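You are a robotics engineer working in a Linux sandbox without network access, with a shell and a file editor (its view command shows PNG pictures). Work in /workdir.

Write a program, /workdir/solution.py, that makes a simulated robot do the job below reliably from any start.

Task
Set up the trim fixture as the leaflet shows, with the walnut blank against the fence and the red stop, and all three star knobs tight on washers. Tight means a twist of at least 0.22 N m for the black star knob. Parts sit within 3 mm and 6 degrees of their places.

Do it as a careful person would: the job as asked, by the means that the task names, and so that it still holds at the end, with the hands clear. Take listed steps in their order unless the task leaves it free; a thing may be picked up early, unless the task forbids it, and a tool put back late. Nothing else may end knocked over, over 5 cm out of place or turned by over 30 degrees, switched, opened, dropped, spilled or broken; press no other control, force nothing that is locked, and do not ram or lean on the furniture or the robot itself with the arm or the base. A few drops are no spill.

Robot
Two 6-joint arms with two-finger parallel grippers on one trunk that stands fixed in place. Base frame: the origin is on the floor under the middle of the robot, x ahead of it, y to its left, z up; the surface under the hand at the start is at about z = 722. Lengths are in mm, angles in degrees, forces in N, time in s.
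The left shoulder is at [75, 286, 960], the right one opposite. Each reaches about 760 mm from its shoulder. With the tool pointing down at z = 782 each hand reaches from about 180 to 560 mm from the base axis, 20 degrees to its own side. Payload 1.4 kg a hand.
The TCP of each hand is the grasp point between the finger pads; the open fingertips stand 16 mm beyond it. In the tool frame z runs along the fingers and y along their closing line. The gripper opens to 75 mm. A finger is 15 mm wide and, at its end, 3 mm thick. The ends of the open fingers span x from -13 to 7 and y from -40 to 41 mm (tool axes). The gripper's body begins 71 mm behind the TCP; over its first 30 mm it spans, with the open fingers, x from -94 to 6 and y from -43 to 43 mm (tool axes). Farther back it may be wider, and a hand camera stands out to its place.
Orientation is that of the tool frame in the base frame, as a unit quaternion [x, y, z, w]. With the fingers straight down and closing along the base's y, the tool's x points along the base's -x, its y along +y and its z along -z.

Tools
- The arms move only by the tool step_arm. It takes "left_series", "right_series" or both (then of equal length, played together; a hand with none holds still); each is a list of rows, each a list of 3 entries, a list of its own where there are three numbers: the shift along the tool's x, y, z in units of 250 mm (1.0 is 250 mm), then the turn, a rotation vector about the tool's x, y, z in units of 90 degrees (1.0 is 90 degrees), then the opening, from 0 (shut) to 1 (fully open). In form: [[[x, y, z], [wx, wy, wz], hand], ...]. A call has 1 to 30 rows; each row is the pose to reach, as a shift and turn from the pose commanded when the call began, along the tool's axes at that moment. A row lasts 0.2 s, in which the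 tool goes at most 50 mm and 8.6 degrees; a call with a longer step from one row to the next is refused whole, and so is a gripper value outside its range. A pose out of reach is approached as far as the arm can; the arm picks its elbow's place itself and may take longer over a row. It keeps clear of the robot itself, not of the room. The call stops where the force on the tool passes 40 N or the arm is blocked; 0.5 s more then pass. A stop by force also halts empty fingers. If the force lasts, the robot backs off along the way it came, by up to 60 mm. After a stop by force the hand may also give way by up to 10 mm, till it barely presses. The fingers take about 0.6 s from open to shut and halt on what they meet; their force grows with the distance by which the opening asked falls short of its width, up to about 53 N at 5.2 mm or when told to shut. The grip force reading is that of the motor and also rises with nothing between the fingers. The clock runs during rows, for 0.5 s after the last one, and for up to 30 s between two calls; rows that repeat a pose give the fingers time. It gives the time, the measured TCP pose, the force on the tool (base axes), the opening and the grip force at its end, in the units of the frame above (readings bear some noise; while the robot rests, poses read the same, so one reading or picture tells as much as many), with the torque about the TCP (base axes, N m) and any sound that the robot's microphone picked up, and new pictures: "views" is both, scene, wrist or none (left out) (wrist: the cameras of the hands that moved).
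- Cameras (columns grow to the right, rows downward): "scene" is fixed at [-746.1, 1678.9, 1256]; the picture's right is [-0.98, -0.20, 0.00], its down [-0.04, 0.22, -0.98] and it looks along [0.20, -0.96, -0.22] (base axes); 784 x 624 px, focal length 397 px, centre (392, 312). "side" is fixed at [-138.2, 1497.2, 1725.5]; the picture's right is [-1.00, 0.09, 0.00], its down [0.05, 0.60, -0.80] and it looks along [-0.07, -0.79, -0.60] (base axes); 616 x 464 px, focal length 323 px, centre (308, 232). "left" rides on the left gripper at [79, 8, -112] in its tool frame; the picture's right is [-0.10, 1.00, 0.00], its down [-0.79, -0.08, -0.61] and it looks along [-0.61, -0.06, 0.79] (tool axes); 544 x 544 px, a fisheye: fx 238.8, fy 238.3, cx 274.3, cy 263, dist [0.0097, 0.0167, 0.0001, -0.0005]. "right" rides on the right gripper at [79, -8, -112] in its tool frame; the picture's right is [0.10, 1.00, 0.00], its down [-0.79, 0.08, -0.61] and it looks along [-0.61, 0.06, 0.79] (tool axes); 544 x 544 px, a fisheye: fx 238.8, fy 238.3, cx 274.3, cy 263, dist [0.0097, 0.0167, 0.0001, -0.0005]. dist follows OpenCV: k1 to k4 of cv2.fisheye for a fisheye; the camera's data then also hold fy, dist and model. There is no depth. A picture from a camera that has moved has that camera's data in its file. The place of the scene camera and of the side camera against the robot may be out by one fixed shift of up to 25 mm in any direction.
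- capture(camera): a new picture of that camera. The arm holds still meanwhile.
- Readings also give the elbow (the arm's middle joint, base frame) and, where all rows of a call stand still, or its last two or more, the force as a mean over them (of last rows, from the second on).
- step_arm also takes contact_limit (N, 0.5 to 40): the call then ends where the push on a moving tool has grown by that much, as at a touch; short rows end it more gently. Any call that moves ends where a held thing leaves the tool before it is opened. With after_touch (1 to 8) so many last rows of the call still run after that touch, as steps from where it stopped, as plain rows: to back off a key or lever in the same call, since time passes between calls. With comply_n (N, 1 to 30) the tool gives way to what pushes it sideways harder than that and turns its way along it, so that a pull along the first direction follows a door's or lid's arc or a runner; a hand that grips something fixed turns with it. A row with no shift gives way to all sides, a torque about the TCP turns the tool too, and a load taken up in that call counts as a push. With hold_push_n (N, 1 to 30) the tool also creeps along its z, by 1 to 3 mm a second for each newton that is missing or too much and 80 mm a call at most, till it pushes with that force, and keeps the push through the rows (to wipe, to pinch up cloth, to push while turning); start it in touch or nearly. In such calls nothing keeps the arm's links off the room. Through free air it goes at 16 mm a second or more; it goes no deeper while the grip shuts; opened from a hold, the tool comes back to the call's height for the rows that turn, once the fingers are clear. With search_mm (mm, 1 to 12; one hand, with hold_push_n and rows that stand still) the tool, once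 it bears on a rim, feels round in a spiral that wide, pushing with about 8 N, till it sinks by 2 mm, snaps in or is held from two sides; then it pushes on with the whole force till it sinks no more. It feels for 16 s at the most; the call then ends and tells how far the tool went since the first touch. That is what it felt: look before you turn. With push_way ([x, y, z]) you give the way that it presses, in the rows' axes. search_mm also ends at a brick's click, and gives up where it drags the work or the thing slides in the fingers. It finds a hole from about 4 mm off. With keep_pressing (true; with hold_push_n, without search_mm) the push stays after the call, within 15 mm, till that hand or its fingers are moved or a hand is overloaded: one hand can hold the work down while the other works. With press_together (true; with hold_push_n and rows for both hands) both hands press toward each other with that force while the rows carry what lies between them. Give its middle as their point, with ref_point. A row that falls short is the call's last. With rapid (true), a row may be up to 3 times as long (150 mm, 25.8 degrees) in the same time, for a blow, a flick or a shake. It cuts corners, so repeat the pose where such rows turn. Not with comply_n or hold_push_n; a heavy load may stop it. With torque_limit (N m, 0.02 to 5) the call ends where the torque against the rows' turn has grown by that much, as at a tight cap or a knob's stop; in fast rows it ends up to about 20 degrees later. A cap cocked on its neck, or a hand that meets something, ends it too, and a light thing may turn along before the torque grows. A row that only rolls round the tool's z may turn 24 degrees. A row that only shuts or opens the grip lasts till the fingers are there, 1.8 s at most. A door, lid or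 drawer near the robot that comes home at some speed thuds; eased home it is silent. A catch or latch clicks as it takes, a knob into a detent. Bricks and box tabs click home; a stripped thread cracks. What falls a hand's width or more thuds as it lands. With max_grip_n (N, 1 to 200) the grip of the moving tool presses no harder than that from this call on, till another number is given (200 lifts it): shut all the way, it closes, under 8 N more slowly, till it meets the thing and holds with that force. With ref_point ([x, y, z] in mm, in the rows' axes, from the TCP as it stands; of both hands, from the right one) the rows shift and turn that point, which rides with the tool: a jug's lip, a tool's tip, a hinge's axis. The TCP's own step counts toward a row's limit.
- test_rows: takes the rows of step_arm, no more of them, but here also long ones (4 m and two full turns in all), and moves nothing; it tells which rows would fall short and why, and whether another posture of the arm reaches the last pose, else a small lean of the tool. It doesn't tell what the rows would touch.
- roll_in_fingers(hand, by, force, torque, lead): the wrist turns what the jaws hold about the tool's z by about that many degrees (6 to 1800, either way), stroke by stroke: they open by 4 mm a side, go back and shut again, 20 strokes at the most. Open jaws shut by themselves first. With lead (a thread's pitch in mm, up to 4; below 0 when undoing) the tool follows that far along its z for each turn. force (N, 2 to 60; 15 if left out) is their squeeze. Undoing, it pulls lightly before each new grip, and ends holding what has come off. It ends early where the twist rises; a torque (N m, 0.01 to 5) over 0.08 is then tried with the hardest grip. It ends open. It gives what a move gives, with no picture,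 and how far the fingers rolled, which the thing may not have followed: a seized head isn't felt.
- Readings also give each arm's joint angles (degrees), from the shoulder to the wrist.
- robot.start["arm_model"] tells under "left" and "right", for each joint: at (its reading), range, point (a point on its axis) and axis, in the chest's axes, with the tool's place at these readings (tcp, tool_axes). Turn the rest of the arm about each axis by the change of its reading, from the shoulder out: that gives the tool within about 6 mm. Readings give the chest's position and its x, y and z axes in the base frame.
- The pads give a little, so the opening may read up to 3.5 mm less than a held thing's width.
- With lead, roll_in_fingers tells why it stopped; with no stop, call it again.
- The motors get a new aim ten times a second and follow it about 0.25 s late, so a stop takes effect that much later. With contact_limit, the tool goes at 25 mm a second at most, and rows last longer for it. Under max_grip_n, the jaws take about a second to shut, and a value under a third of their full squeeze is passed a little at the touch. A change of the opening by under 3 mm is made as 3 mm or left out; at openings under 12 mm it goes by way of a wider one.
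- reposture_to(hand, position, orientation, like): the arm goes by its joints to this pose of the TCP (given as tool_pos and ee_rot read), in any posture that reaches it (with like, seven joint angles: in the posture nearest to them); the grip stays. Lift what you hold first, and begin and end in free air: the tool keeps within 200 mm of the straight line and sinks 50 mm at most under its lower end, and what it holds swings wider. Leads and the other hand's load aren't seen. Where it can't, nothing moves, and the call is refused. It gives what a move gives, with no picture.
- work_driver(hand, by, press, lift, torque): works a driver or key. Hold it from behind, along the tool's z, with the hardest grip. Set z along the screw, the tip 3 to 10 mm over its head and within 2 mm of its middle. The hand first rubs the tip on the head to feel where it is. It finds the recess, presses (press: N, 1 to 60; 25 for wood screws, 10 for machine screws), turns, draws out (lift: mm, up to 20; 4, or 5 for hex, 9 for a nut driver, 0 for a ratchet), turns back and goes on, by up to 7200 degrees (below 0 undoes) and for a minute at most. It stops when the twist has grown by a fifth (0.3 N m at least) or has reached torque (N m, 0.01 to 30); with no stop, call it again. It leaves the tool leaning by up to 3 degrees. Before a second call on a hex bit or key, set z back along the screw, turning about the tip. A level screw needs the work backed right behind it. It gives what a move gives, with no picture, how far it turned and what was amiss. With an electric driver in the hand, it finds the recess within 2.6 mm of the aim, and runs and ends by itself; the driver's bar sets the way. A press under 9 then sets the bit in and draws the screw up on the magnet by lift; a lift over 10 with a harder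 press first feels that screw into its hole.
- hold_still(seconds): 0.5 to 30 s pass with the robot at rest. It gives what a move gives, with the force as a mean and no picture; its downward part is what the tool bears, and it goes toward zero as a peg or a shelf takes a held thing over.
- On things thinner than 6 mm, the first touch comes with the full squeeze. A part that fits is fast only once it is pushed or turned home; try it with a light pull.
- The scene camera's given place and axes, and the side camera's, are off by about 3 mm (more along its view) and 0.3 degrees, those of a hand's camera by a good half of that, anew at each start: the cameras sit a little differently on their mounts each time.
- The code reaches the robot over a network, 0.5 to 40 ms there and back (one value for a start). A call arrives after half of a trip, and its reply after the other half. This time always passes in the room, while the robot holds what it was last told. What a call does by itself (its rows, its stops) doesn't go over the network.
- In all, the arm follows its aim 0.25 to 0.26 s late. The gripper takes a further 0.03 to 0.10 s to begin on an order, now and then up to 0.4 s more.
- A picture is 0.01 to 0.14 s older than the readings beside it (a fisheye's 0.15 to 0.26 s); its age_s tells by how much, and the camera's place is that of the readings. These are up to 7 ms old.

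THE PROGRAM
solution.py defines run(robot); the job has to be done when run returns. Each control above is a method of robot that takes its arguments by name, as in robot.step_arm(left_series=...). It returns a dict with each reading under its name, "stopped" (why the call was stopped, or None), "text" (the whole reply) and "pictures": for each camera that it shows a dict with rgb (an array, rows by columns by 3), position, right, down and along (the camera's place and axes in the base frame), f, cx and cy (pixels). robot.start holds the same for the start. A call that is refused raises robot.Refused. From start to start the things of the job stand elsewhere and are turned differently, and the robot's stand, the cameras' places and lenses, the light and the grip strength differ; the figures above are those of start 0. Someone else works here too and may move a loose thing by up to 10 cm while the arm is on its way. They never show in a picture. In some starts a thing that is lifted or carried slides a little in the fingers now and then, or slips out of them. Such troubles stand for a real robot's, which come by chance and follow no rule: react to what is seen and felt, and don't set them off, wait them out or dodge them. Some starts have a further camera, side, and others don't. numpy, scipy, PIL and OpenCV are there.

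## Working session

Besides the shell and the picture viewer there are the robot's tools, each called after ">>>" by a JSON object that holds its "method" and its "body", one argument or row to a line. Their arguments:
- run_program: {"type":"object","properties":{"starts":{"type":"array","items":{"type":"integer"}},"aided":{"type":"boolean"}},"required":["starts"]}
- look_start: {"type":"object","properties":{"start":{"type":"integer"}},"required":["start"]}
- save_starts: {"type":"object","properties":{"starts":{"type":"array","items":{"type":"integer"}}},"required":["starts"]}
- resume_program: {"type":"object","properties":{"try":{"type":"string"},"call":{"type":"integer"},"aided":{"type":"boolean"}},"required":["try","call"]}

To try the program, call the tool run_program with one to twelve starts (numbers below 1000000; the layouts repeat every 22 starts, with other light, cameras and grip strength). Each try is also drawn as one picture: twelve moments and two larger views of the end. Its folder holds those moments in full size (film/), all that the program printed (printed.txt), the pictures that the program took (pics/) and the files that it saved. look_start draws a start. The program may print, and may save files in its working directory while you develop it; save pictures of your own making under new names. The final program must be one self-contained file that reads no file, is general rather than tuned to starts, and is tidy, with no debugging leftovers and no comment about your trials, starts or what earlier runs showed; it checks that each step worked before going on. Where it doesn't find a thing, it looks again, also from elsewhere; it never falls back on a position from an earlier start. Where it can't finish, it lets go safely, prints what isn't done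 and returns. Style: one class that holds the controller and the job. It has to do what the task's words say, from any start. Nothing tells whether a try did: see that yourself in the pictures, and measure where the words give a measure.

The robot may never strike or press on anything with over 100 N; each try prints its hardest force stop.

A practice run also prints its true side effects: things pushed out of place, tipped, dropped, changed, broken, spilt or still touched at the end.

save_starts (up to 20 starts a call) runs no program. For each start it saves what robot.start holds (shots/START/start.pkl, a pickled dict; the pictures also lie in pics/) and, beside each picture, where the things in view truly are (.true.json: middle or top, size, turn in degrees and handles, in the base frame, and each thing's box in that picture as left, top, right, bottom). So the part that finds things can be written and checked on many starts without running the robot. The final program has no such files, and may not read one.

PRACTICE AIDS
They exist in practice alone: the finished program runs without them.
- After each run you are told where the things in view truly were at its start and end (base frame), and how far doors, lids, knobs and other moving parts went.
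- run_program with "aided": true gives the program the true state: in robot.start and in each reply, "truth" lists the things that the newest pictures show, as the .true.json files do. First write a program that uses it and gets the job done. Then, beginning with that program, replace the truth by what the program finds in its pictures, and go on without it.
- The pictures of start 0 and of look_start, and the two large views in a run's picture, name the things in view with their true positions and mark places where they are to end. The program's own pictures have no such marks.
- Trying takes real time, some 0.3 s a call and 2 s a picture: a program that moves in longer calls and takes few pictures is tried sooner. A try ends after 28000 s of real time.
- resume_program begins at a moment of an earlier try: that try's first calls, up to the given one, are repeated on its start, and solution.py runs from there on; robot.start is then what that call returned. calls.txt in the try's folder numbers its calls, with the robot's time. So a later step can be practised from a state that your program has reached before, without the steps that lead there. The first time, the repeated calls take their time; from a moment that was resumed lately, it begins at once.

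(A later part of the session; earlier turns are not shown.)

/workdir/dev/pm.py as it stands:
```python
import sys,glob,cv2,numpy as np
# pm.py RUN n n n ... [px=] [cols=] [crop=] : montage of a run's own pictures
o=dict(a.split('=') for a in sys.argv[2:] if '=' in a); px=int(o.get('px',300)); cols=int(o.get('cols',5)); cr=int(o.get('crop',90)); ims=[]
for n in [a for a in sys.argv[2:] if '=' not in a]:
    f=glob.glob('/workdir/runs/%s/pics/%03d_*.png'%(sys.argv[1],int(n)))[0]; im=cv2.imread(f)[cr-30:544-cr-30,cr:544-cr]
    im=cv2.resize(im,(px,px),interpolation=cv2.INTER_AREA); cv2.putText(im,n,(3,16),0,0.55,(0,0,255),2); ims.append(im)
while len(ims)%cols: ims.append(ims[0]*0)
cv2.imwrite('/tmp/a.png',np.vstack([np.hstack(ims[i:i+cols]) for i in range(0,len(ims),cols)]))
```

```bash
cd /workdir && grep -n "    def " solution.py | awk '{printf "%s %s; ", $1, $3}' | sed 's/(self[^;]*;/;/g'; echo; sed -n '/# Handling/,/# Pressing and dragging/p' solution.py
```

```text
247: __init__; 258: new_arm; 278: new_thing(kind,; 284: forward(arm,; 299: torques(state,; 304: bending; 314: stickiness; 318: state; 326: stand(arm):; 329: base; 332: tool; 335: camera; 338: inverse; 366: camera_slope; 371: about(pivot,; 381: forget(arm):; 392: read; 402: take_aim; 410: play; 420: send; 433: rows_along; 450: follow; 458: line; 465: slide; 468: travel; 482: pulse; 509: settle; 519: grip; 523: snap; 528: look; 539: project(view,; 547: sample(image,; 552: cover; 561: finger_pieces(width):; 569: new_view; 581: tint; 606: edges(thing,; 637: hidden_by(thing,; 650: probe; 696: agreement(edges,; 700: descend; 713: align; 742: locate; 747: seek(doubt):; 769: find_board; 794: refine; 803: loose; 806: sightings; 835: templates(kind,; 851: guesses; 864: likeness; 875: contrast; 879: covered(shift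,; 883: mean(zone,; 892: propped; 900: examine; 922: find; 936: close_views; 946: fetch; 968: relief; 982: height_at(ground,; 986: clearance; 991: fill(corners,; 997: hand_points; 1006: body; 1010: held_points; 1015: grips; 1028: wariness; 1035: reach_cost; 1054: station; 1066: free_spots; 1075: plan; 1116: cheapest(stations,; 1130: viewpoint; 1147: park; 1154: use; 1159: look_at; 1167: go_over; 1176: rise; 1184: pose_doubt(part,; 1192: pick; 1214: confirm; 1221: centre_in_jaws; 1231: see_held; 1250: tool_for; 1254: let_go; 1258: line_up; 1264: miss():; 1271: within(error,; 1289: lower; 1298: enter; 1324: approach; 1329: learn_height; 1340: sink; 1351: put_down; 1361: set_aside; 1372: reach_down; 1379: easiest; 1392: free_end; 1400: push_to_stop; 1432: squeeze_to_fence; 1453: lies_by_fence(blank):; 1459: way_to_press; 1483: press; 1501: way_to_drag; 1521: awkwardness(spots):; 1530: swing; 1535: start_thread; 1543: way_to_screw; 1560: screw_down; 1604: see_knob; 1616: survey; 1635: take; 1656: make_handy; 1667: bring; 1678: fit; 1698: fit_blank; 1719: misfit; 1733: check_seat; 1748: tighten; 1752: recover; 1764: attempt; 1775: work; 
    # Handling

    def park(self, arm):
        """Takes an arm up to its own side, out of the other's way."""
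        pose = frame(arm.points[0] * (1, 1, 0) + (260, 130 * arm.side, TABLE_HEIGHT + 250), DOWN)
        goal = self.inverse(arm, self.stand(arm) @ pose)[0]
        if np.abs(goal - arm.joints).max() > 6:
            self.travel(arm, goal)

    def use(self, arm):
        for other in self.arms:
            if other is not arm:
                self.park(other)

    def look_at(self, arm, point, distance=190, lean=20, swing=0):
        joints = self.viewpoint(arm, np.asarray(point, float), distance, lean, swing)
        if joints is None:
            return None
        self.use(arm)
        self.travel(arm, joints)
        return self.look(arm)

    def go_over(self, arm, tool, height):
        """Travels to a place above a tool pose, or as near to that as the arm reaches."""
        self.use(arm)
        joints = self.inverse(arm, tool)[0]
        above = self.line(arm, raised(tool, height), tool, joints)[-1]
        state = self.state(arm, above)
        above[1] += (tool[2, 3] + height - state.pose[2, 3]) / state.jacobian[2, 1]
        self.travel(arm, above)

    def rise(self, arm, height, speed=15):
        goal = raised(self.tool(arm), height)
        path = self.line(arm, goal)
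        state = self.state(arm, path[-1])
        last = path[-1] + SHOULDER * (goal[2, 3] - state.pose[2, 3]) / state.jacobian[2, 1]
        self.follow(arm, ([*path, last], speed))

    @staticmethod
    def pose_doubt(part, shift, height, tilt, spin):
        """The covariance of a part's pose; a round part's turn about its own axis can't be seen."""
        doubt = spread(shift, shift, height, tilt, tilt, spin)
        if part.kind in ('pin', 'washer'):
            across = np.eye(3) - 0.999 * np.outer(part.pose[:3, 2], part.pose[:3, 2])
            doubt[3:, 3:] = across @ doubt[3:, 3:] @ across
        return doubt

    def pick(self, part, move):
        arm, grip = move.arm, move.grip
        part.pose = move.start
        arm.opening = min(75.0, move.width + 2 * JAW_ROOM)
        self.go_over(arm, part.pose @ grip, 45)
        self.failures.append(part.pose @ grip)
        self.confirm(part, self.look(arm))
        tool = part.pose @ grip
        if self.reach_down(arm, tool) > 1 + part.tries + part.shape.radius / 20:
            raise Mishap(f'the jaws do not get round the {part.kind}')
        self.grip(arm, 0)
        if not -4 < arm.width - move.width < 3:
            raise Mishap(f'the jaws missed the {part.kind}')
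        self.failures.pop()
        view = self.look(arm)
        arm.origin = part.pose
        self.centre_in_jaws(arm, part, grip)
        self.refine(part, [view], self.pose_doubt(part, 1.0, 0.3, 0.5, 1))
        arm.held, arm.held_width = part, arm.width
        arm.grasp = arm.first_grasp = np.linalg.inv(self.camera(arm)) @ part.pose
        self.rise(arm, 45)

    def confirm(self, part, view):
        """Makes sure that a part still lies where it was seen; each further try at it asks for less."""
        likeness = self.likeness(part, [view], self.refine(part, [view], self.pose_doubt(part, 1.5, 0.3, 0.3, 2)))
        part.tries += 1
        if likeness < LEAST_LIKENESS[part.kind] * 0.72 ** part.tries:
            raise Mishap(f'the {part.kind} is no longer where it was')

    def centre_in_jaws(self, arm, part, grip):
        """Moves a part's pose as shutting jaws move the part: to their middle and square to them."""
        tool, planned = self.tool(arm), part.pose @ grip
        if part.kind not in ('pin', 'washer'):
            twist = np.degrees(np.arcsin(np.cross(planned[:3, 1], tool[:3, 1])[2]))
            planned = nudge(planned, (0, 0, 0, 0, 0, twist))
        level = unit(tool[:3, 1] * (1, 1, 0))
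        planned[:3, 3] += level * ((tool[:3, 3] - planned[:3, 3]) @ tool[:3, 1])
        part.pose = planned @ np.linalg.inv(grip)

    def see_held(self, arm):
        """Looks at the held part again, since it may have slid in the fingers."""
        part = arm.held
        if arm.width < arm.held_width - 5:
            raise Mishap(f'the {part.kind} slipped out of the fingers')
        view = self.look(arm)
        fits = []
        for shift, tilt in ((0.8, 1), (4, 5)):
            part.pose = self.camera(arm) @ arm.first_grasp
            axes = np.kron(np.eye(2), self.tool(arm)[:3, :3])
            doubt = axes @ spread(shift, 0.6, shift, 0.5, tilt, 0.5 + 4 * (part.kind == 'knob')) @ axes.T
            fit = self.refine(part, [view], doubt)
            fits.append((fit.merit if fit else 0, part.pose))
        slid = fits[1][0] > 1.3 * fits[0][0] + 1.5
        part.pose = fits[int(slid)][1]
        arm.grasp = np.linalg.inv(self.camera(arm)) @ part.pose
        if slid:
            arm.first_grasp = arm.grasp

    def tool_for(self, arm, pose):
        """The tool's pose that brings the held part to this one."""
        return pose @ np.linalg.inv(arm.held.pose) @ self.tool(arm)

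    def let_go(self, arm, room=3):
        arm.held = None
        self.grip(arm, arm.width + 2 * room + 2)

    def line_up(self, arm, entry):
        """Steers the held part, picture by picture, to where the shoulder alone lowers it into its entry."""
        part = arm.held
        spin = FITS[part.kind][2]
        mouth = -Z * np.sign(entry[2, 2]) * np.abs(part.shape.corners[:, 2]).max()

        def miss():
            state, point, target = self.state(arm), carry(part.pose, mouth), carry(entry, mouth)
            fall = np.cross(state.axes[1], point - state.points[1])
            height = point[2] - target[2]
            wanted = height if 2 < height < 7 else 4.5
            return np.r_[target + fall / fall[2] * wanted - point, between(part.pose, entry)[3:]], point, height

        def within(error, slack):
            return (max(np.hypot(*error[:2]), abs(error[5]) * spin, np.hypot(*error[3:5]) / 3) < slack
                    and abs(error[2]) < 0.1)

        for attempt in range(8):
            self.see_held(arm)
            if within(miss()[0], 0.45 + 0.06 * attempt):
                break
            if self.inverse(arm, self.tool_for(arm, entry), arm.joints)[0][2] < 30:
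                raise Mishap(f'the arm does not reach far enough with the {part.kind}')
            for _ in range(4):
                self.pulse(arm, *miss()[:2], spin, 0.25)
                if within(miss()[0], 0.4):
                    break
        if not within(miss()[0] * (1, 1, 0, 1, 1, 1), 3):
            raise Mishap(f'the {part.kind} could not be lined up')
        return miss()[2]

    def lower(self, arm, gap, goal):
        """Lowers the tool softly: over the gap by the shoulder alone, which never strays, then straight."""
        start, lead = arm.joints, SHOULDER * FRICTION * self.stickiness(arm, arm.joints)
        step = SHOULDER * gap / -self.state(arm).jacobian[2, 1]
        rows = [start + lead + step * share for share in (0, 0.3, 0.6, 0.85, 1, 1)]
        end = self.inverse(arm, goal, start)[0]
        rows += self.rows_along(arm, [start + step, end], 4)
        self.play(arm, rows + [rows[-1]] * 2 + [end])

    def enter(self, arm, seat):
        """Brings the held part onto its pins or studs or into its hole, as far as the hand is to take it.

        A part that has to lean is let go as soon as the play of its holes is used up.
        """
        part = arm.held
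        lift, release, _ = FITS[part.kind]
        entry = raised(seat, lift)
        release = max(release, lift - 7 - HOLE_PLAY / (np.hypot(*seat[:2, 2]) + 1e-3))
        self.approach(arm, entry)
        if self.inverse(arm, self.tool_for(arm, raised(seat, release)))[1] < 0:
            raise Mishap(f'the {part.kind} sits too badly in the fingers')
        for attempt in range(9):
            shift = turn(attempt * 137 * Z) @ X * 0.9 * max(0, attempt - 1) ** 0.5
            height = self.line_up(arm, frame(shift) @ entry)
            self.lower(arm, height + 2.5, self.tool_for(arm, raised(entry, max(-9, release - lift - 1))))
            if part.pose[2, 3] < entry[2, 3] - 3:
                self.sink(arm, raised(seat, release))
            self.see_held(arm)
            if entry[2, 3] - part.pose[2, 3] > min(5 + part.shape.radius / 25, 8, lift - release - 2):
                return
            if part.shape.radius < 50:
                self.learn_height(arm, entry[2, 3] - 0.4)
            self.rise(arm, entry[2, 3] + 5.5 - part.pose[2, 3], 4)
        raise Mishap(f'the {part.kind} would not go on')

    def approach(self, arm, pose):
        self.go_over(arm, self.tool_for(arm, pose), 22)
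        self.see_held(arm)
        self.slide(arm, self.tool_for(arm, raised(pose, 6)))

    def learn_height(self, arm, height):
        """A touch tells how high a small part is, and so how far along the line of sight it sits.

        A part that seems too low may have gone part of the way on, so that counts for less.
        """
        part, camera = arm.held, self.camera(arm)
        sight = unit(part.pose[:3, 3] - camera[:3, 3])
        miss = height - part.pose[2, 3]
        part.pose = frame(sight * np.clip((miss - np.clip(miss, -0.5, 0.5)) / min(sight[2], -0.4), -1.5, 6)) @ part.pose
        arm.grasp = arm.first_grasp = np.linalg.inv(camera) @ part.pose

    def sink(self, arm, goal):
        """Takes the held part straight down to a pose, a little at a time, as long as it follows."""
        part = arm.held
        for _ in range(6):
            left = part.pose[2, 3] - goal[2, 3]
            if left < 1.5:
                break
            self.slide(arm, self.tool_for(arm, raised(goal, max(0, left - 10))), 4)
            if part.pose[2, 3] - goal[2, 3] > left - 1:
                break

    def put_down(self, arm, pose):
        part = arm.held
        self.approach(arm, pose)
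        self.settle(arm, self.tool_for(arm, raised(pose, 6)), 1.5, 3)
        self.lower(arm, part.pose[2, 3] - pose[2, 3], self.tool_for(arm, raised(pose, -3)))
        self.see_held(arm)
        self.let_go(arm)
        part.pose = frame((*part.pose[:2, 3], pose[2, 3]), turn(between(pose, part.pose)[5] * Z) @ pose[:3, :3])
        self.rise(arm, 45)

    def set_aside(self, arm, pose):
        """Leaves the held part in a resting place, which for a pin may be a hole."""
        holes = [hole for hole in HOLDERS['pin'] if np.linalg.norm((hole - pose)[:3, 3]) < 8]
        if arm.held.kind == 'pin' and holes:
            upright = turn(np.degrees(np.cross(pose[:3, 2], Z)) * np.sign(pose[2, 2])) @ pose[:3, :3]
            self.enter(arm, frame(holes[0][:3, 3], upright))
            self.let_go(arm)
            self.rise(arm, 45)
        else:
            self.put_down(arm, pose)

    def reach_down(self, arm, tool, accuracy=1.2):
        self.settle(arm, raised(tool, self.tool(arm)[2, 3] - tool[2, 3]), 2, 6)
        self.slide(arm, raised(tool, 1))
        return self.settle(arm, tool, accuracy, accuracy)

    # Pressing and dragging
```

```bash
cd /workdir && python3 dev/pm.py 034_start1063 504 507 514 516 519 523 526 528 533 535 538 541 547 550 552 px=300 cols=5 crop=130; sed -n '/    def survey/,/    def tighten/p' solution.py
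```

```text
    def survey(self):
        """Finds the board, lets both arms learn their errors from it, and finds the parts."""
        for arm in self.arms:
            arm.stand, arm.hidden, arm.doubt = frame(), np.zeros(36), HIDDEN_ERROR.copy()
        board = self.find_board([self.snap(arm) for arm in self.arms])
        for arm in self.arms:
            arm.stand = np.linalg.inv(board)
        views = []
        for arm in self.arms:
            for x, y, distance, lean, swing in ((0, 100, 400, 30, 0), (0, 280, 300, 20, 25), (0, 280, 260, 30, -35),
                                                (40, 0, 260, 30, 20), (-40, 120, 230, 0, -45)):
                views.append(self.look_at(arm, (x, y * arm.side, BOARD_TOP), distance, lean, swing * arm.side))
        views = [view for view in views if view and view.located]
        if any(sum(view.arm is arm for view in views) < 3 for arm in self.arms):
            raise Mishap('the board was not found')
        self.parts = []
        for kind, count in COUNTS.items():
            self.parts += self.find(kind, views, count)

    def take(self, part, goal, resting_places=(), direct=True):
        """Picks a part up for its next carry, after drawing it within easy reach if need be."""
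        for drags in range(5):
            move = self.plan(part, goal, resting_places, direct)
            if move and move.strain < 5 + 2 * drags:
                break
            way = self.way_to_drag(part) if drags < 4 and part.kind != 'pin' else None
            if not way:
                break
            before = part.pose
            self.failures.append(way.path[0])
            self.press(part, way)
            part = self.fetch(part.kind, part.pose)
            if np.linalg.norm((part.pose - before)[:2, 3]) > 10:
                self.failures.pop()
        if not move:
            part.tries += 1
            raise Mishap(f'neither hand can take the {part.kind}')
        self.pick(part, move)
        return move

    def make_handy(self, kind):
        """Brings a part to the front if the fence, once set, would keep the hands from it."""
        goal = raised(SEATS[kind][0], FITS[kind][1])
        part = self.fetch(kind, goal)
        self.fixed.append(self.new_thing('fence', SEATS['fence'][0]))
        move = self.plan(part, goal)
        self.fixed.pop()
        if not move or move.strain > 4:
            move = self.take(part, goal, direct=False)
            self.set_aside(move.arm, move.end)

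    def bring(self, part, goal, holes=()):
        """Takes a part, by way of resting places if need be, until it is held in a grip that suits its goal."""
        for _ in range(6):
            move = self.take(part, goal, holes)
            if move.station == 1:
                return move
            move.arm.held.tries = 0
            self.set_aside(move.arm, move.end)
            part, holes = self.fetch(part.kind, move.end), ()
        raise Mishap(f'the {part.kind} does not come within reach of its seat')

    def fit(self, kind, seat):
        """Puts a part of this kind into its hole or over its pins or studs."""
        hardest = FITS[kind][0 if kind in LEANS else 1]
        goal = raised(seat, hardest)
        holes = [hole for hole in PIN_SEATS if kind == 'pin' and hole is not seat
                 and all(np.linalg.norm((part.pose - hole)[:2, 3]) > 20 for part in self.parts)]
        move = self.bring(self.fetch(kind, goal), goal, holes)
        arm, part = move.arm, move.arm.held
        seat = frame(seat[:3, 3], move.end[:3, :3].round(9 if kind in ROUND else 0))
        self.enter(arm, raised(move.end, -hardest))
        if kind == 'knob':
            self.start_thread(arm, seat)
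            seat = part.pose
        else:
            self.let_go(arm)
        self.rise(arm, 45)
        self.check_seat(part, seat, [self.look(arm)])
        part.placed = True
        return part

    def fit_blank(self, seat):
        """Lays the blank beside the fence, then brings it up to the stop and the fence until it meets both."""
        blank = self.fetch('blank', seat)
        if not self.lies_by_fence(blank):
            move = self.bring(blank, BESIDE_FENCE @ seat)
            blank = move.arm.held
            self.put_down(move.arm, move.end)
            if self.misfit(blank, blank.pose, self.close_views(seat[:3, 3])) > 6:
                raise Mishap('the blank does not lie where it was put')
        for slack in (1.3, 1.6, 2.2, 3):
            self.push_to_stop(blank)
            self.squeeze_to_fence(blank)
            misfit = self.misfit(blank, seat, self.close_views(seat[:3, 3]))
            tail, goal = self.free_end(blank)
            if misfit < 4 and tail[1] < goal + slack:
                blank.placed = True
                return
            if misfit > 8:
                break
        raise Mishap('the blank does not meet both the fence and the stop')

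    def misfit(self, part, seat, views):
        """How far the pictures show a part off its seat, in mm or like degrees; infinite if it isn't there."""
        fits = []
        for height in np.arange(0, FITS[part.kind][0] + 1, 4):
            part.pose = raised(seat, height)
            slack = 2.5 if part.kind == 'blank' else 0.6
            fit = self.refine(part, views, self.pose_doubt(part, slack, 1.6, 1.5, 2 + 10 * (part.kind == 'knob')))
            fits.append((self.likeness(part, views, fit) * (1 if height else 1.15), part.pose))
        likeness, part.pose = max(fits, key=lambda pair: pair[0])
        error = between(seat, part.pose)
        if likeness < LEAST_LIKENESS[part.kind]:
            return np.inf
        return max(np.linalg.norm(error[:3]), np.abs(error[3:5 if part.kind in ROUND else 6]).max() / 2)

    def check_seat(self, part, seat, views):
        """Makes sure that a part is home, and presses it down if it has stuck on the way."""
        if self.misfit(part, seat, views) < 2:
            return
        for force in (8, 16, None):
            misfit = self.misfit(part, seat, self.close_views(seat[:3, 3]))
            if misfit < 2.6:
                return
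            stuck = misfit < np.inf and part.pose[2, 3] > seat[2, 3] + 1.5 and part.kind not in ROUND[1:]
            way = self.way_to_press(part, 0 * Z, lambda spots: -spots[:, 2]) if stuck and force else None
            if not way:
                break
            self.press(part, way, force)
        raise Mishap(f'the {part.kind} is not on its seat')

    def tighten(self, knob, seat):
```

View /tmp/a.png

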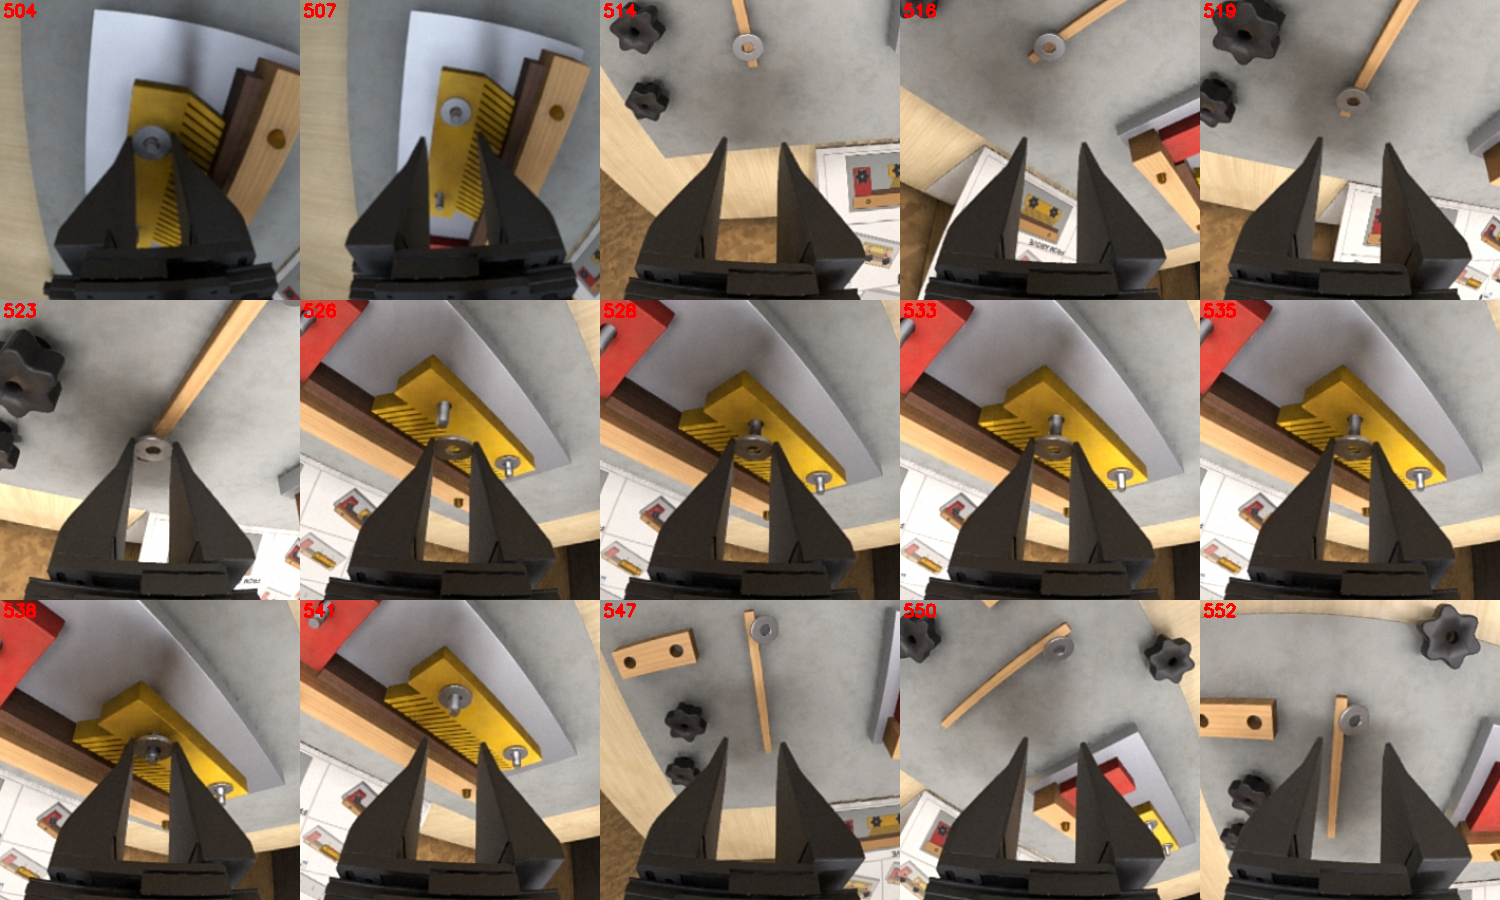

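```bash
cd /workdir && python3 dev/pm.py 034_start1063 25 35 43 58 442 445 447 457 459 461 467 471 478 482 484 562 564 566 568 570 px=300 cols=5 crop=110
```

```text
(no output)
```

View /tmp/a.png

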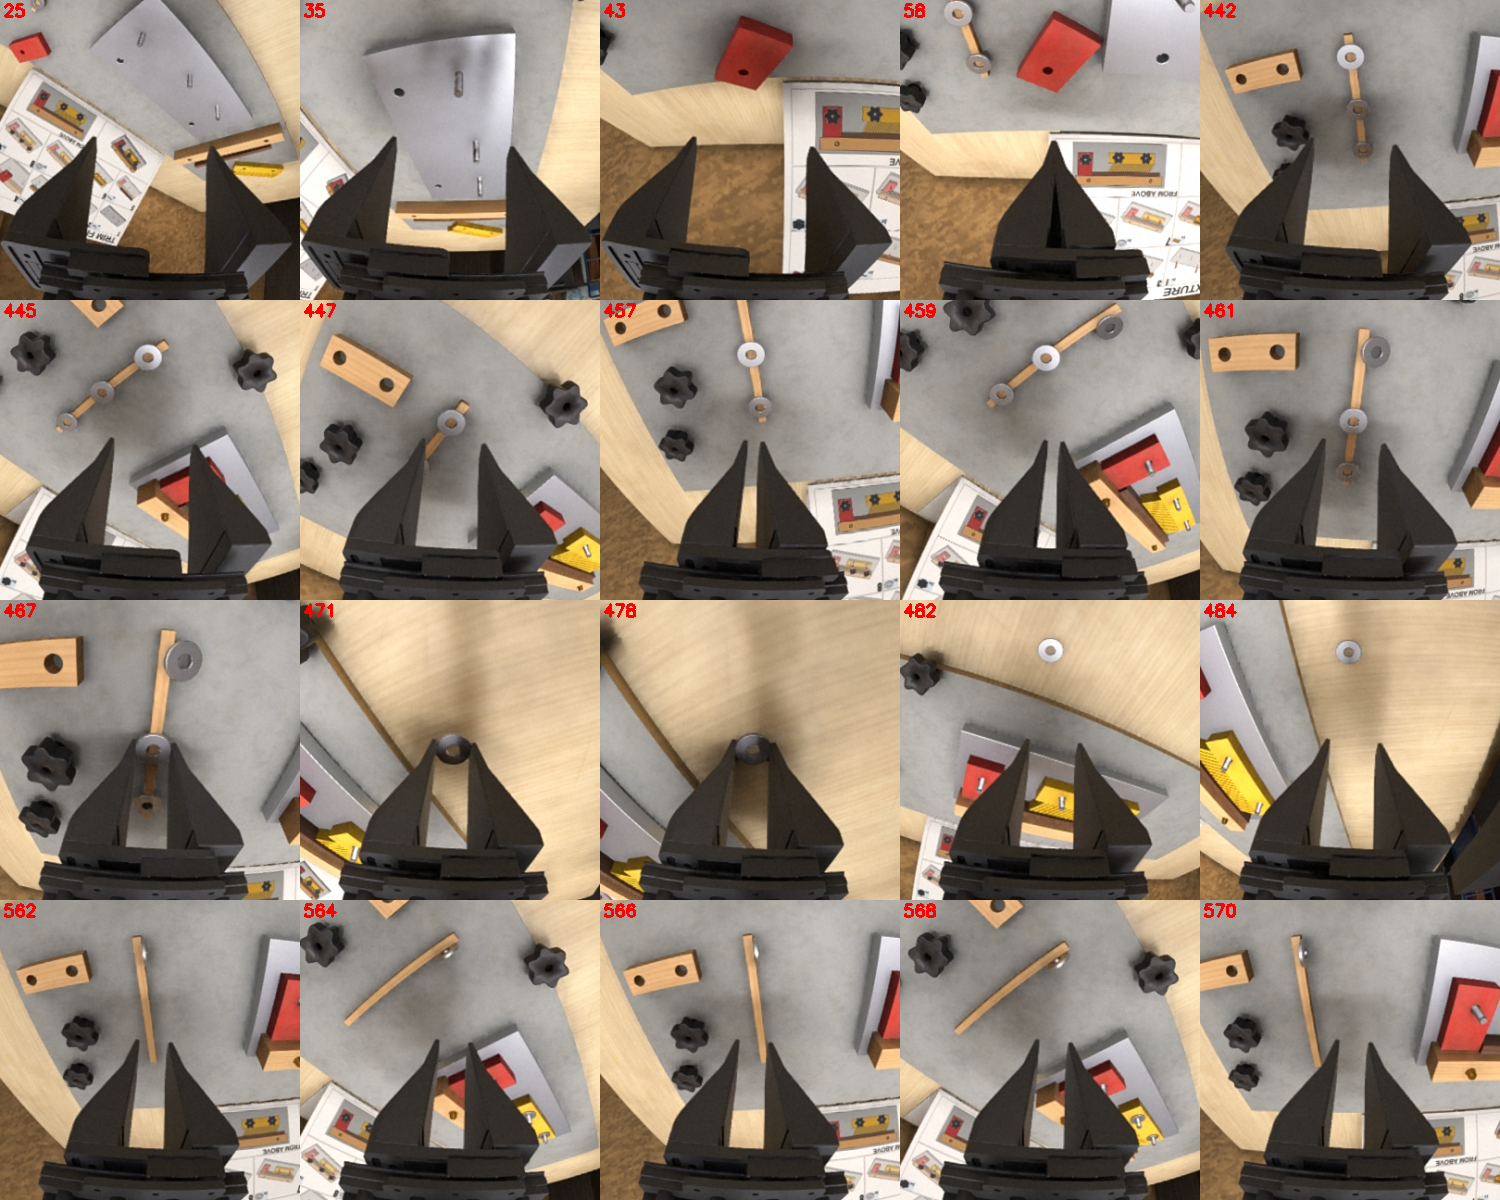

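```bash
cd /workdir && sed -n '/    def locate/,/    def find_board/p;/    def refine/,/    def sightings/p;/    def propped/,/    def relief/p;/    def grips/,/    def cheapest/p' solution.py; sed -n 415,450p runs/034_start1063/calls.txt | tr '\n' ';'; cat runs/034_start1063/pics/447_right.json; cat dev/off.py
```

```text
    def locate(self, view):
        """Finds the camera by the board's edges, and learns the arm's errors from that."""
        arm, eye = view.arm, view.pose[:3, 3]
        slope = self.camera_slope(arm)

        def seek(doubt):
            return self.align([view], self.fixed, eye, slope @ doubt @ slope.T)

        fit, second = seek(arm.doubt), seek(arm.doubt + ARM_SLIP)
        if fit and second and second.merit > 1.1 * fit.merit + 6 + np.sum((carry(second.motion, eye) - eye) ** 2) / 2:
            fit, arm.doubt = second, arm.doubt + ARM_SLIP
        if fit and fit.merit < 0.33 * fit.count:
            second = seek(arm.doubt + BOARD_SLIP)
            if second and second.merit > 1.3 * fit.merit + 10:
                fit, arm.doubt = second, arm.doubt + BOARD_SLIP
        view.located = bool(fit) and fit.merit > max(25, 0.15 * fit.count)
        if view.located:
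            expected = slope @ arm.doubt @ slope.T
            found = np.linalg.inv(fit.motion) @ view.pose
            noise = np.linalg.inv(fit.information + 1e-6 * np.eye(6)) * 2
            gain = arm.doubt @ slope.T @ np.linalg.inv(expected)
            for _ in range(2):
                arm.hidden = arm.hidden + gain @ between(self.camera(arm), found)
            arm.doubt = arm.doubt - arm.doubt @ slope.T @ np.linalg.solve(expected + noise, slope @ arm.doubt)
            view.pose = found
        return fit

    def find_board(self, views):
    def refine(self, part, views, doubt):
        """Fits a part's pose to its edges in the pictures."""
        fit = self.align(views, [part], part.pose[:3, 3], doubt)
        if fit:
            part.pose = fit.motion @ part.pose
        return fit

    # Finding parts

    def loose(self):
        return [part for part in self.parts if not part.placed]

    def sightings(self, kind, views, middle, reach):
    def propped(self, part, ground):
        """The pose in which a part comes to lie when it is lowered onto uneven ground."""
        offsets = self.body(part) @ part.pose[:3, :3].T
        needed = self.height_at(ground, offsets + part.pose[:3, 3]) - offsets[:, 2]
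        height, along, across = linprog([1, 0, 0], -np.c_[np.ones(len(offsets)), offsets[:, :2]], -needed,
                                        bounds=[(None, None), (-0.4, 0.4), (-0.4, 0.4)]).x
        return nudge(part.pose, (0, 0, height - part.pose[2, 3], *np.degrees((across, -along, 0))))

    def examine(self, kind, poses, views, shift=4):
        """The part of this kind that fits the pictures best, starting from each of these poses."""
        place = poses[0][:3, 3]
        views = [view for view in views if self.sample(view.free.astype(np.float32), self.project(view, place[None]))]
        views = sorted(views, key=lambda view: np.sum((view.pose[:3, 3] - place) ** 2) / view.pose[2, 3])[:3]
        ground = self.relief(0, self.loose())
        best = Record(likeness=0)
        for pose in poses if views else ():
            starts = [(pose, 0)]
            if kind == 'pin':
                starts += [(pose, 1)] * int(pose[2, 2] > 0.9)
            elif np.ptp(self.height_at(ground, carry(pose, SHAPES[kind].corners))) > 5:
                starts += [(pose, 1), (self.propped(self.new_thing(kind, pose), ground), 1)]
            for start, leaning in starts:
                part = self.new_thing(kind, start)
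                spin = min(10, 350 / part.shape.radius)
                fit = self.refine(part, views, self.pose_doubt(part, shift, 0.4 + 2 * leaning, 0.5 + 5 * leaning, spin))
                unusual = leaning + (kind == 'fence' and abs(pose[2, 2]) < 0.5)
                part.likeness = self.likeness(part, views, fit) * (0.7 if kind == 'pin' else 0.88) ** unusual
                best = max(best, part, key=lambda thing: thing.likeness)
        return best

    def find(self, kind, views, count=1, middle=np.zeros(3), reach=700):
        """Up to so many parts of this kind that the pictures show near a place and that are not yet known."""
        if not views:
            return []
        choices = [self.guesses(kind, pose) for pose in self.sightings(kind, views, middle, reach)[:count + 2]]
        choices += [[pose] for pose in HOLDERS.get(kind, ()) if np.abs(pose[:2, 3] - middle[:2]).max() < reach]
        found = []
        for part in sorted((self.examine(kind, poses, views) for poses in choices), key=lambda part: -part.likeness):
            if part.likeness > LEAST_LIKENESS[kind] and len(found) < count and not any(
                    other.kind == kind and np.linalg.norm((other.pose - part.pose)[:2, 3]) < 20
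                    for other in self.parts + found):
                found.append(part)
        return found

    def close_views(self, place):
        """Pictures of a place from two sides, by the nearer hand; after a mishap from other sides."""
        distance, lean, swings = CLOSE_VIEWS[self.retries % len(CLOSE_VIEWS)]
        for arm in sorted(self.arms, key=lambda arm: np.linalg.norm(self.base(arm) - place)):
            views = [self.look_at(arm, place, distance, lean, swing) for swing in swings]
            views = [view for view in views if view and view.located]
            if views:
                return views
        return []

    def fetch(self, kind, goal):
        """A loose part of this kind, freshly seen: where it was last, or else anywhere on the table."""
        places, tries = [holder[:3, 3] for holder in HOLDERS.get(kind, ())[:1]], 0
        known = [part for part in self.loose() if part.kind == kind]
        if known:
            last = min(known, key=lambda part: np.linalg.norm((part.pose - goal)[:3, 3]) + 400 * part.tries)
            places, tries = [last.pose[:3, 3] * (1, 1, 0) + 25 * Z] + places, last.tries
            self.parts = [part for part in self.parts if part is not last]
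        places = places or [goal[:3, 3]]
        others = np.stack(np.meshgrid((-270, -80, 90), np.arange(-440, 441, 220), [BOARD_TOP]), -1).reshape(-1, 3)
        for at in places + sorted(others, key=lambda other: np.linalg.norm(other - places[0])):
            missing = COUNTS[kind] - sum(part.kind == kind for part in self.parts)
            found = self.find(kind, self.close_views(at), missing, at, 150 + SHAPES[kind].radius)
            if found:
                self.parts += found
                part = min(found, key=lambda part: np.linalg.norm(part.pose[:3, 3] - at))
                part.tries = tries
                return part
        raise Mishap(f'no loose {kind} is to be seen')

    # Planning

    def relief(self, margin, without=()):
    def grips(self, kind):
        """Ways to hold a part clear of the palm: the tool's pose in the part's frame, the width, and a cost."""
        ways = []
        for yaw, width, point, cost in GRIPS[kind]:
            for x, z, pad_cost in PADS[kind]:
                for side in (0, 180):
                    rotations = turn((yaw + side) * Z) @ turn(np.arange(180, -180, -5)[:, None] * Y) @ DOWN
                    ways += [(pose, width, cost + pad_cost) for pose in frame(point - rotations @ (x, 0, z), rotations)]
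        poses, widths, costs = map(np.array, zip(*ways))
        palm = carry(poses, np.vstack([self.fill(extruded(*HAND[0]), 10), self.fill(CAMERA_BODY, 10)]))
        clear = (np.abs(palm) - SHAPES[kind].corners.max(0)).max(-1).min(-1) > 5
        return Record(poses=poses[clear], widths=widths[clear], costs=costs[clear])

    def wariness(self, tools):
        """An extra cost for tool poses like those from which a pick or a drag has failed before."""
        cost = 0
        for failed in self.failures:
            cost = cost + 4 * np.exp(-((between(failed, tools) / (30, 30, 30, 15, 15, 15)) ** 2).sum(-1))
        return cost

    def reach_cost(self, arm, tools, openings, grounds, care=0.3):
        """How awkward each of these tool poses is; infinite where it can't be taken."""
        cost = np.full(len(tools), np.inf)
        wrist = carry(np.linalg.inv(self.stand(arm)) @ tools, (-44, 0, -165)) - arm.points[0]
        open_to = ((np.abs(tools[:, 2, 1]) < 0.55) & (tools[:, 2, 2] < -0.55) & (np.hypot(*wrist.T[:2]) < 570)
                   & (tools[:, 0, 0] * wrist[:, 0] + tools[:, 1, 0] * wrist[:, 1] < 0.65 * np.hypot(*wrist.T[:2])))
        for opening in np.unique(openings[open_to]):
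            chosen = np.flatnonzero(open_to & (openings == opening))
            tight, wide = (self.clearance(ground, tools[chosen], self.hand_points(opening)) for ground in grounds)
            cost[chosen] = np.where(tight > -1, np.clip(2 - tight, 0, 3) / 3 + np.clip(2 - wide, 0, 4) / 4, np.inf)
        chosen = np.flatnonzero(np.isfinite(cost))
        if len(chosen):
            joints, room = self.inverse(arm, tools[chosen])
            lean = np.degrees(np.arccos(-tools[chosen, 2, 2].clip(-1, 1)))
            cost[chosen] += (np.where(room > 2.5, np.clip(14 - room, 0, 14) ** 2 / 70, np.inf) + (lean / 35) ** 2
                             + (joints[:, 5] / 130) ** 2 + np.abs(tools[chosen, 2, 1]) * 6
                             + care * (np.clip(((64, 42) - joints[:, 2:3]) / (12, 3), 0, None) ** 2).sum(1))
        return cost

    def station(self, poses, grips, grounds, extra=0.0, room=JAW_ROOM, care=0.3, sweep=0):
        """A place for a part, in its equal poses, with what each grip of each arm costs there.

        With a sweep, the hand has to go on through so many of the poses before that one.
        """
        tools = poses[:, None] @ grips.poses
        openings = np.broadcast_to(np.minimum(75, grips.widths + 2 * room), tools.shape[:2]).ravel()
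        costs = np.array([self.reach_cost(arm, tools.reshape(-1, 4, 4), openings, grounds, care)
                          .reshape(tools.shape[:2]) + extra for arm in self.arms])
        costs = (costs + np.max([np.roll(costs, step, 1) for step in range(sweep + 1)], 0)) / 2
        return Record(poses=poses, choice=costs.argmin(1), cost=costs.min(1))

    def free_spots(self, part, ground):
        """Clear, level places in front of the board, one between the arms and one before each."""
        bases = [self.base(arm) for arm in self.arms]
        grid = np.stack(np.meshgrid(np.arange(-280, -190, 10), np.arange(-450, 451, 10)), -1).reshape(-1, 2)
        ring = np.vstack([circle(radius) for radius in np.linspace(4, min(part.shape.radius + 22, 45), 6)])
        grid = grid[self.height_at(ground, grid[:, None] + ring).max(1) < 1]
        wishes = [bases[0] * share + bases[1] * (1 - share) + (280, 0, 0) for share in (0.5, 0.2, 0.8)]
        return [grid[np.linalg.norm(grid - wish[:2], axis=1).argmin()] for wish in wishes]

    def plan(self, part, goal, resting_places=(), direct=True):
        """The first carry of the cheapest way to the goal, by way of resting places if need be."""
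        kind, grips = part.kind, self.grips(part.kind)
        grounds = [self.relief(margin, [part]) for margin in (2, 6)]
        equals = frame(rotation=EQUAL_TURNS[kind])
        spins = frame(rotation=turn(np.arange(0, 360, 15)[:, None] * Z))
        leans = LEANS.get(kind, np.zeros(1))[:, None, None]
        finals = swung(goal @ (spins if kind in ROUND else equals), goal[:3, 3] - 15 * Z, -leans * Y).reshape(-1, 4, 4)
        low_view = -(finals[:, None] @ grips.poses)[..., 2, :3] @ unit(np.array([79, 0, -120]))
        squint = np.where(low_view < -0.24, np.clip(low_view + 0.75, 0, 1) ** 2 * 25, np.inf)
        if kind == 'knob':
            squint = squint + np.where(grips.widths > 37, np.inf, 0)
        squint = squint + LEAN_COST * np.repeat(leans, len(finals) // len(leans))[:, None]
        starts = part.pose @ equals
        stations = [self.station(starts, grips, grounds, self.wariness(starts[:, None] @ grips.poses)),
                    self.station(finals, grips, grounds, squint, 3, 1 + part.tries / 3, 4 * (kind == 'knob'))]
        route = self.cheapest(stations, grips, direct)
        if route.cost > 2 * CARRY_COST + 3:
            upright = starts[:, 2, 2].max() > 0.9 or kind in ('pin', 'washer')
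            stations += [self.station(pose @ spins, grips, grounds, squint / 2, 4, 0.6) for pose in resting_places]
            for spot in self.free_spots(part, grounds[0]):
                for rest in RESTS[kind][:1 if upright else None]:
                    pose = frame((*spot, 0)) @ rest
                    if kind in ROUND and abs(rest[2, 2]) > 0.99:
                        variants = [pose @ spins]
                    else:
                        variants = frame(pose[:3, 3], spins[::2, :3, :3] @ pose[:3, :3])[:, None] @ equals
                    for poses in variants:
                        if self.clearance(grounds[1], poses[0], self.body(part)) > -1:
                            stations.append(self.station(poses, grips, grounds, RELAY_COST.get(kind, 0)))
            route = self.cheapest(stations, grips, direct)
        if not np.isfinite(route.cost):
            return None
        start, end = stations[0], stations[route.station]
        return Record(arm=self.arms[route.arm], station=route.station, width=grips.widths[route.grip],
                      cost=route.cost, grip=grips.poses[route.grip],
                      strain=start.cost[route.arm, route.grip] + grips.costs[route.grip],
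                      start=start.poses[start.choice[route.arm, route.grip]],
                      end=end.poses[end.choice[route.arm, route.grip]])

    @staticmethod
    def cheapest(stations, grips, direct):
415 787.4 s step_arm;416 788.1 s step_arm;417 789.6 s step_arm;418 792.2 s step_arm;419 793.6 s step_arm;420 794.9 s step_arm;421 796.7 s step_arm;422 797.4 s step_arm;423 800.0 s step_arm;424 803.4 s step_arm;425 804.1 s step_arm;426 806.5 s step_arm;427 807.8 s step_arm;428 809.2 s step_arm;429 810.5 s step_arm;430 811.8 s step_arm;431 815.2 s step_arm;432 815.9 s step_arm;433 817.7 s step_arm;434 820.2 s step_arm;435 822.9 s step_arm;436 823.6 s step_arm;437 826.5 s step_arm;438 827.2 s step_arm;439 832.4 s step_arm;440 836.6 s step_arm;441 837.3 s step_arm;442 838.7 s step_arm;443 841.2 s step_arm;444 842.9 s step_arm;445 843.7 s step_arm;446 846.1 s step_arm;447 849.2 s step_arm;448 850.0 s step_arm;449 852.1 s step_arm;450 852.9 s step_arm;{"position": [383.9, -209.0, 914.1], "right": [-0.4694, 0.8829, 0.0147], "down": [0.6915, 0.3572, 0.6279], "along": [0.5492, 0.3048, -0.7781], "f": 238.8, "cx": 274.3, "cy": 263.0, "fy": 238.3, "dist": [0.0097, 0.0167, 0.0001, -0.0005], "model": "fisheye", "age_s": 0.227}from sol import *
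import pickle,json,glob,time
from vis import save
np.set_printoptions(suppress=True,linewidth=200,precision=1)
NAMES={'brass dowel pin':'pin','beech fence bar':'fence','red stop block':'stop','walnut edging blank':'blank','yellow featherboard':'featherboard','thick steel washer':'washer','black star knob':'knob'}
def y0(st): return {5:40,13:40,7:90,15:90,9:190,19:190,6:240,17:240}.get(st%22,140)
def truths(st):
    th={}
    for f in glob.glob(f'/workdir/shots/{st%22}/pics/*.true.json'):
        for t in json.load(open(f))['things']:
            if t['name'] in NAMES: th[(t['name'],tuple(t['centre']))]=t
    return [Record(kind=NAMES[t['name']],shape=SHAPES[NAMES[t['name']]],tilt=t['tilt'],placed=False,pose=frame(np.array(t['centre'])-(545,y0(st),722),turn(t['yaw']*Z))) for t in th.values()]
def overlay(c,view,things,s=2,mask=True):
    im=cv2.resize(view.image.clip(0,255).astype(np.uint8),None,fx=s,fy=s,interpolation=cv2.INTER_CUBIC)
    eye=view.pose[:3,3]
    for t in things:
        P,W,k=c.edges(t,eye); ok=np.ones(len(P),bool)
        for o in things: ok&=~c.hidden_by(o,eye,P,-0.3)
        for p in (c.project(view,P[ok])+.5)*s-.5:
            if np.abs(p).max()<1e4: cv2.circle(im,tuple(np.round(p*16).astype(int)),8,(255,0,255),-1,cv2.LINE_AA,4)
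    if mask:
        cs,_=cv2.findContours(cv2.resize(view.free.astype(np.uint8),None,fx=s,fy=s),cv2.RETR_LIST,cv2.CHAIN_APPROX_NONE); cv2.drawContours(im,cs,-1,(0,255,0),1)
    return im
def start(st): return TrimFixture(Record(start=pickle.load(open(f'/workdir/shots/{st}/start.pkl','rb'))))
def crop(c,v,at,size,px=250,things=(),allthings=()):
    eye=v.pose[:3,3]; at=np.array(at,float); z=at-eye; D=np.linalg.norm(z); z/=D; x=unit(np.cross(z,Z)); y=np.cross(z,x)
    a=(np.arange(px)-px/2+.5)/px*size
    uv=c.project(v,at+a[None,:,None]*x+a[:,None,None]*y).astype(np.float32)
    im=cv2.remap(v.image.astype(np.float32),uv,None,cv2.INTER_LANCZOS4).clip(0,255).astype(np.uint8)
    for t in things:
        P,W,k=c.edges(t,eye); ok=np.ones(len(P),bool)
        for o in list(things)+list(allthings): ok&=~c.hidden_by(o,eye,P,-0.3)
        d=P[ok]-eye; d=d/(d@z)[:,None]*D
        for p in np.c_[d@x,d@y]/size*px+px/2-.5:
            if np.abs(p).max()<1e4: cv2.circle(im,tuple(np.round(p*16).astype(int)),12,(255,0,255) if t.kind!='stop' else (0,255,255),-1,cv2.LINE_AA,4)
    cv2.putText(im,'%d el%d'%(D,np.degrees(np.arcsin(-z[2]))),(3,12),0,0.42,(0,0,255))
    return im
def allviews():
    V=pickle.load(open('/workdir/dev/views.pkl','rb'))
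    for st,v in V: v.image=v.image.astype(np.float32)
    return V
```

```bash
cd /workdir && sed -n '/    def read(self/,/    def project/p' solution.py
```

```text
    def read(self, arm):
        """Takes the arm's readings from the last reply; the tool's place sharpens its rounded angles."""
        joints = np.array(self.reply[arm.name + '_joint angles'], float)[JOINTS]
        state = self.forward(arm, joints)
        slope = state.jacobian[:3]
        miss = self.reply[arm.name + '_tool_pos'] - state.pose[:3, 3]
        arm.joints = joints + slope.T @ np.linalg.solve(slope @ slope.T + 6 * np.eye(3), miss)
        arm.width = self.reply[arm.name + '_width']
        arm.force = np.array(self.reply[arm.name + '_contact_force'])

    def take_aim(self, arm, joints):
        """Sends the arm to an absolute aim, so that the program knows what the motors were told."""
        arm.aim = self.forward(arm, joints).pose
        self.robot.reposture_to(hand=arm.name, position=arm.aim[:3, 3].tolist(), like=np.insert(joints, 2, 0).tolist(),
                                orientation=Rotation.from_matrix(arm.aim[:3, :3]).as_quat().tolist())
        self.reply = self.robot.hold_still(seconds=0.5)
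        self.read(arm)

    def play(self, arm, rows, **options):
        """Plays rows of joint aims, with what the held part weighs made up for."""
        rows = np.array(rows)
        if arm.held:
            rows -= self.torques(self.state(arm), arm.held.pose[:3, 3], -9.81 * arm.held.shape.mass * Z) / STIFFNESS
        rows[:, 2] = np.maximum(rows[:, 2], LEAST_BEND)
        aims = self.forward(arm, np.clip(rows, arm.limits[0] + 0.3, arm.limits[1] - 0.3)).pose
        for first in range(0, len(aims), 30):
            self.send(arm, aims[first:first + 30], **options)

    def send(self, arm, aims, views='none', **options):
        steps = between(frame(), np.linalg.inv(arm.aim) @ np.array(aims))
        series = [[(step[:3] / 250).tolist(), (step[3:] / 90).tolist(), arm.opening / 75] for step in steps]
        self.reply = self.robot.step_arm(**{arm.name + '_series': series}, views=views, rapid=True, **options)
        arm.aim = aims[-1]
        self.read(arm)
        if arm.held:
            arm.held.pose = self.camera(arm) @ arm.grasp
        if self.reply['stopped']:
            reason = self.reply['stopped']
            self.take_aim(arm, arm.joints - 2 * SHOULDER)
            raise Mishap(f'the {arm.name} arm was stopped: {reason}')

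    def rows_along(self, arm, waypoints, speed):
        """Rows through joint waypoints that start and end gently and lead each joint by its friction."""
        waypoints = np.array(waypoints)
        poses = self.forward(arm, waypoints).pose
        shifts, turns = np.linalg.norm(between(poses[:-1], poses[1:]).reshape(-1, 2, 3), axis=2).T
        lengths = np.max([shifts, 3.6 * turns, 4 * np.abs(np.diff(waypoints, axis=0)).max(1)], 0) + 1e-6
        along = np.r_[0, np.cumsum(lengths)]
        phase = np.linspace(0, 1, int(along[-1] / speed) + 4)
        eased = along[-1] * (phase - 0.7 * np.sin(2 * np.pi * phase) / (2 * np.pi))
        rows = np.transpose([np.interp(eased, along, column) for column in waypoints.T])
        half = (len(rows) + 1) // 2
        ways = np.array([rows[min(index + 2, len(rows) - 1)] - rows[max(index - half // 2 - 2, 0)]
                         for index in range(len(rows))])
        whole = waypoints[-1] - waypoints[0]
        ways = np.where(np.abs(ways) > 0.15, ways, whole * (np.abs(whole) > 0.15))
        return list(rows + np.sign(ways) * FRICTION * self.stickiness(arm, rows))

    def follow(self, arm, *legs):
        """Moves through legs of (joint waypoints, mm a row) and leaves the motors slack at the end."""
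        rows, joints = [], arm.joints
        for waypoints, speed in legs:
            rows += self.rows_along(arm, [joints, *waypoints], speed)
            joints = waypoints[-1]
        self.play(arm, rows + [rows[-1]] * 2 + [joints])

    def line(self, arm, goal, start=None, near=None):
        """Joint waypoints on a straight line, as far as the arm reaches along it."""
        start = self.tool(arm) if start is None else start
        poses = nudge(start, between(start, goal) * np.linspace(0.2, 1, 5)[:, None])
        joints, room = self.inverse(arm, poses, arm.joints if near is None else near)
        return joints if room.min() >= 0 else joints[:max(1, np.argmax(room < 0))]

    def slide(self, arm, goal, speed=12):
        self.follow(arm, (self.line(arm, goal), speed))

    def travel(self, arm, goal):
        """Goes to these joint angles over everything on the table."""
        ground = self.relief(12, [arm.held])
        points = np.vstack([self.hand_points(arm.opening), self.held_points(arm)])
        phase = np.linspace(0, 1, 21)[1:, None]
        for arch in (0, 4, 8, 14, 22, 32):
            path = arm.joints + (goal - arm.joints) * np.clip(phase * 1.25 - 0.125, 0, 1)
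            path[:, 1] -= arch * np.minimum(1, 10 * np.minimum(phase, 1 - phase))[:, 0]
            gaps = self.clearance(ground, self.state(arm, np.vstack([arm.joints, path])).pose, points)
            distance = np.abs(goal - arm.joints).max()
            if gaps[2:-2].min() > min(30, min(gaps[0], gaps[-1]) - 2 + distance):
                break
        self.follow(arm, (path, 45))

    def pulse(self, arm, error, point, spin=0.5, height=0.5, tilt=0.6):
        """Corrects a small error of a point that rides with the tool, by one kick of the joints.

        The wrist's joints take fine steps and the large ones coarse steps, so those join in only where it pays.
        """
        state = self.state(arm)
        slope = state.jacobian.copy()
        slope[:3] += np.radians(np.cross(slope[3:].T, point - state.pose[:3, 3]).T)
        weights = np.array([1, 1, height, tilt, tilt, spin])
        slopes, error = slope * weights[:, None] * JOINT_SETS[:, None], error * weights
        back = np.swapaxes(slopes, 1, 2)
        steps = np.linalg.solve(back @ slopes + 0.02 * np.eye(6), back @ error[:, None])
        best = np.argmin((((slopes @ steps)[..., 0] - error) ** 2).sum(1) + JOINT_SETS @ PULSE_EFFORT)
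        step, used = steps[best, :, 0], JOINT_SETS[best]
        start, way, size = arm.joints, np.sign(step) * used, np.abs(step)
        if size.max() > 2.5:
            self.follow(arm, ([start + step], 10))
            return
        row, column = (way > 0).astype(int), np.arange(6)
        breakaway = arm.pulse[row, column] * self.stickiness(arm, start)
        kick = start + way * (breakaway + size + (1 / PULSE_GAIN - 1) * np.minimum(size, 0.8))
        self.play(arm, [start, kick, kick, start + step])
        gone = (arm.joints - start) * way
        short = np.where(gone < 0.03, np.maximum(size, 0.2), size - gone)
        learnt = arm.pulse[row, column] + 0.5 * np.clip(short, -0.5, 0.5) * used
        arm.pulse[row, column] = np.clip(learnt, 0.5 * PULSE_START, 2 * PULSE_START)

    def settle(self, arm, goal, across=1.0, upright=1.5):
        """Brings the tool to a pose close by, going by the readings, and tells how far off it stays."""
        for slack in np.maximum(1, np.linspace(0.6, 1.8, 11)):
            tool = self.tool(arm)
            error = between(tool, goal)
            if max(np.hypot(*error[:2]) / across, abs(error[2]) / upright, np.abs(error[3:]).max() / 1.2) < slack:
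                break
            self.pulse(arm, error, tool[:3, 3], height=across / upright)
        return np.abs(between(self.tool(arm), goal)[:3]).max()

    def grip(self, arm, opening, force=200):
        arm.opening = float(np.clip(opening, 0, 75))
        self.send(arm, [arm.aim] * 5, max_grip_n=force)

    def snap(self, arm):
        self.send(arm, [arm.aim], views='wrist')
        self.forget(arm)
        return self.new_view(arm, self.reply['pictures'][arm.name])

    def look(self, arm):
        """Takes a picture with the arm at rest and finds the camera in it."""
        view = self.snap(arm)
        self.locate(view)
        if arm.held:
            arm.held.pose = self.camera(arm) @ arm.grasp
        return view

    # Pictures

    @staticmethod
    def project(view, points):
```

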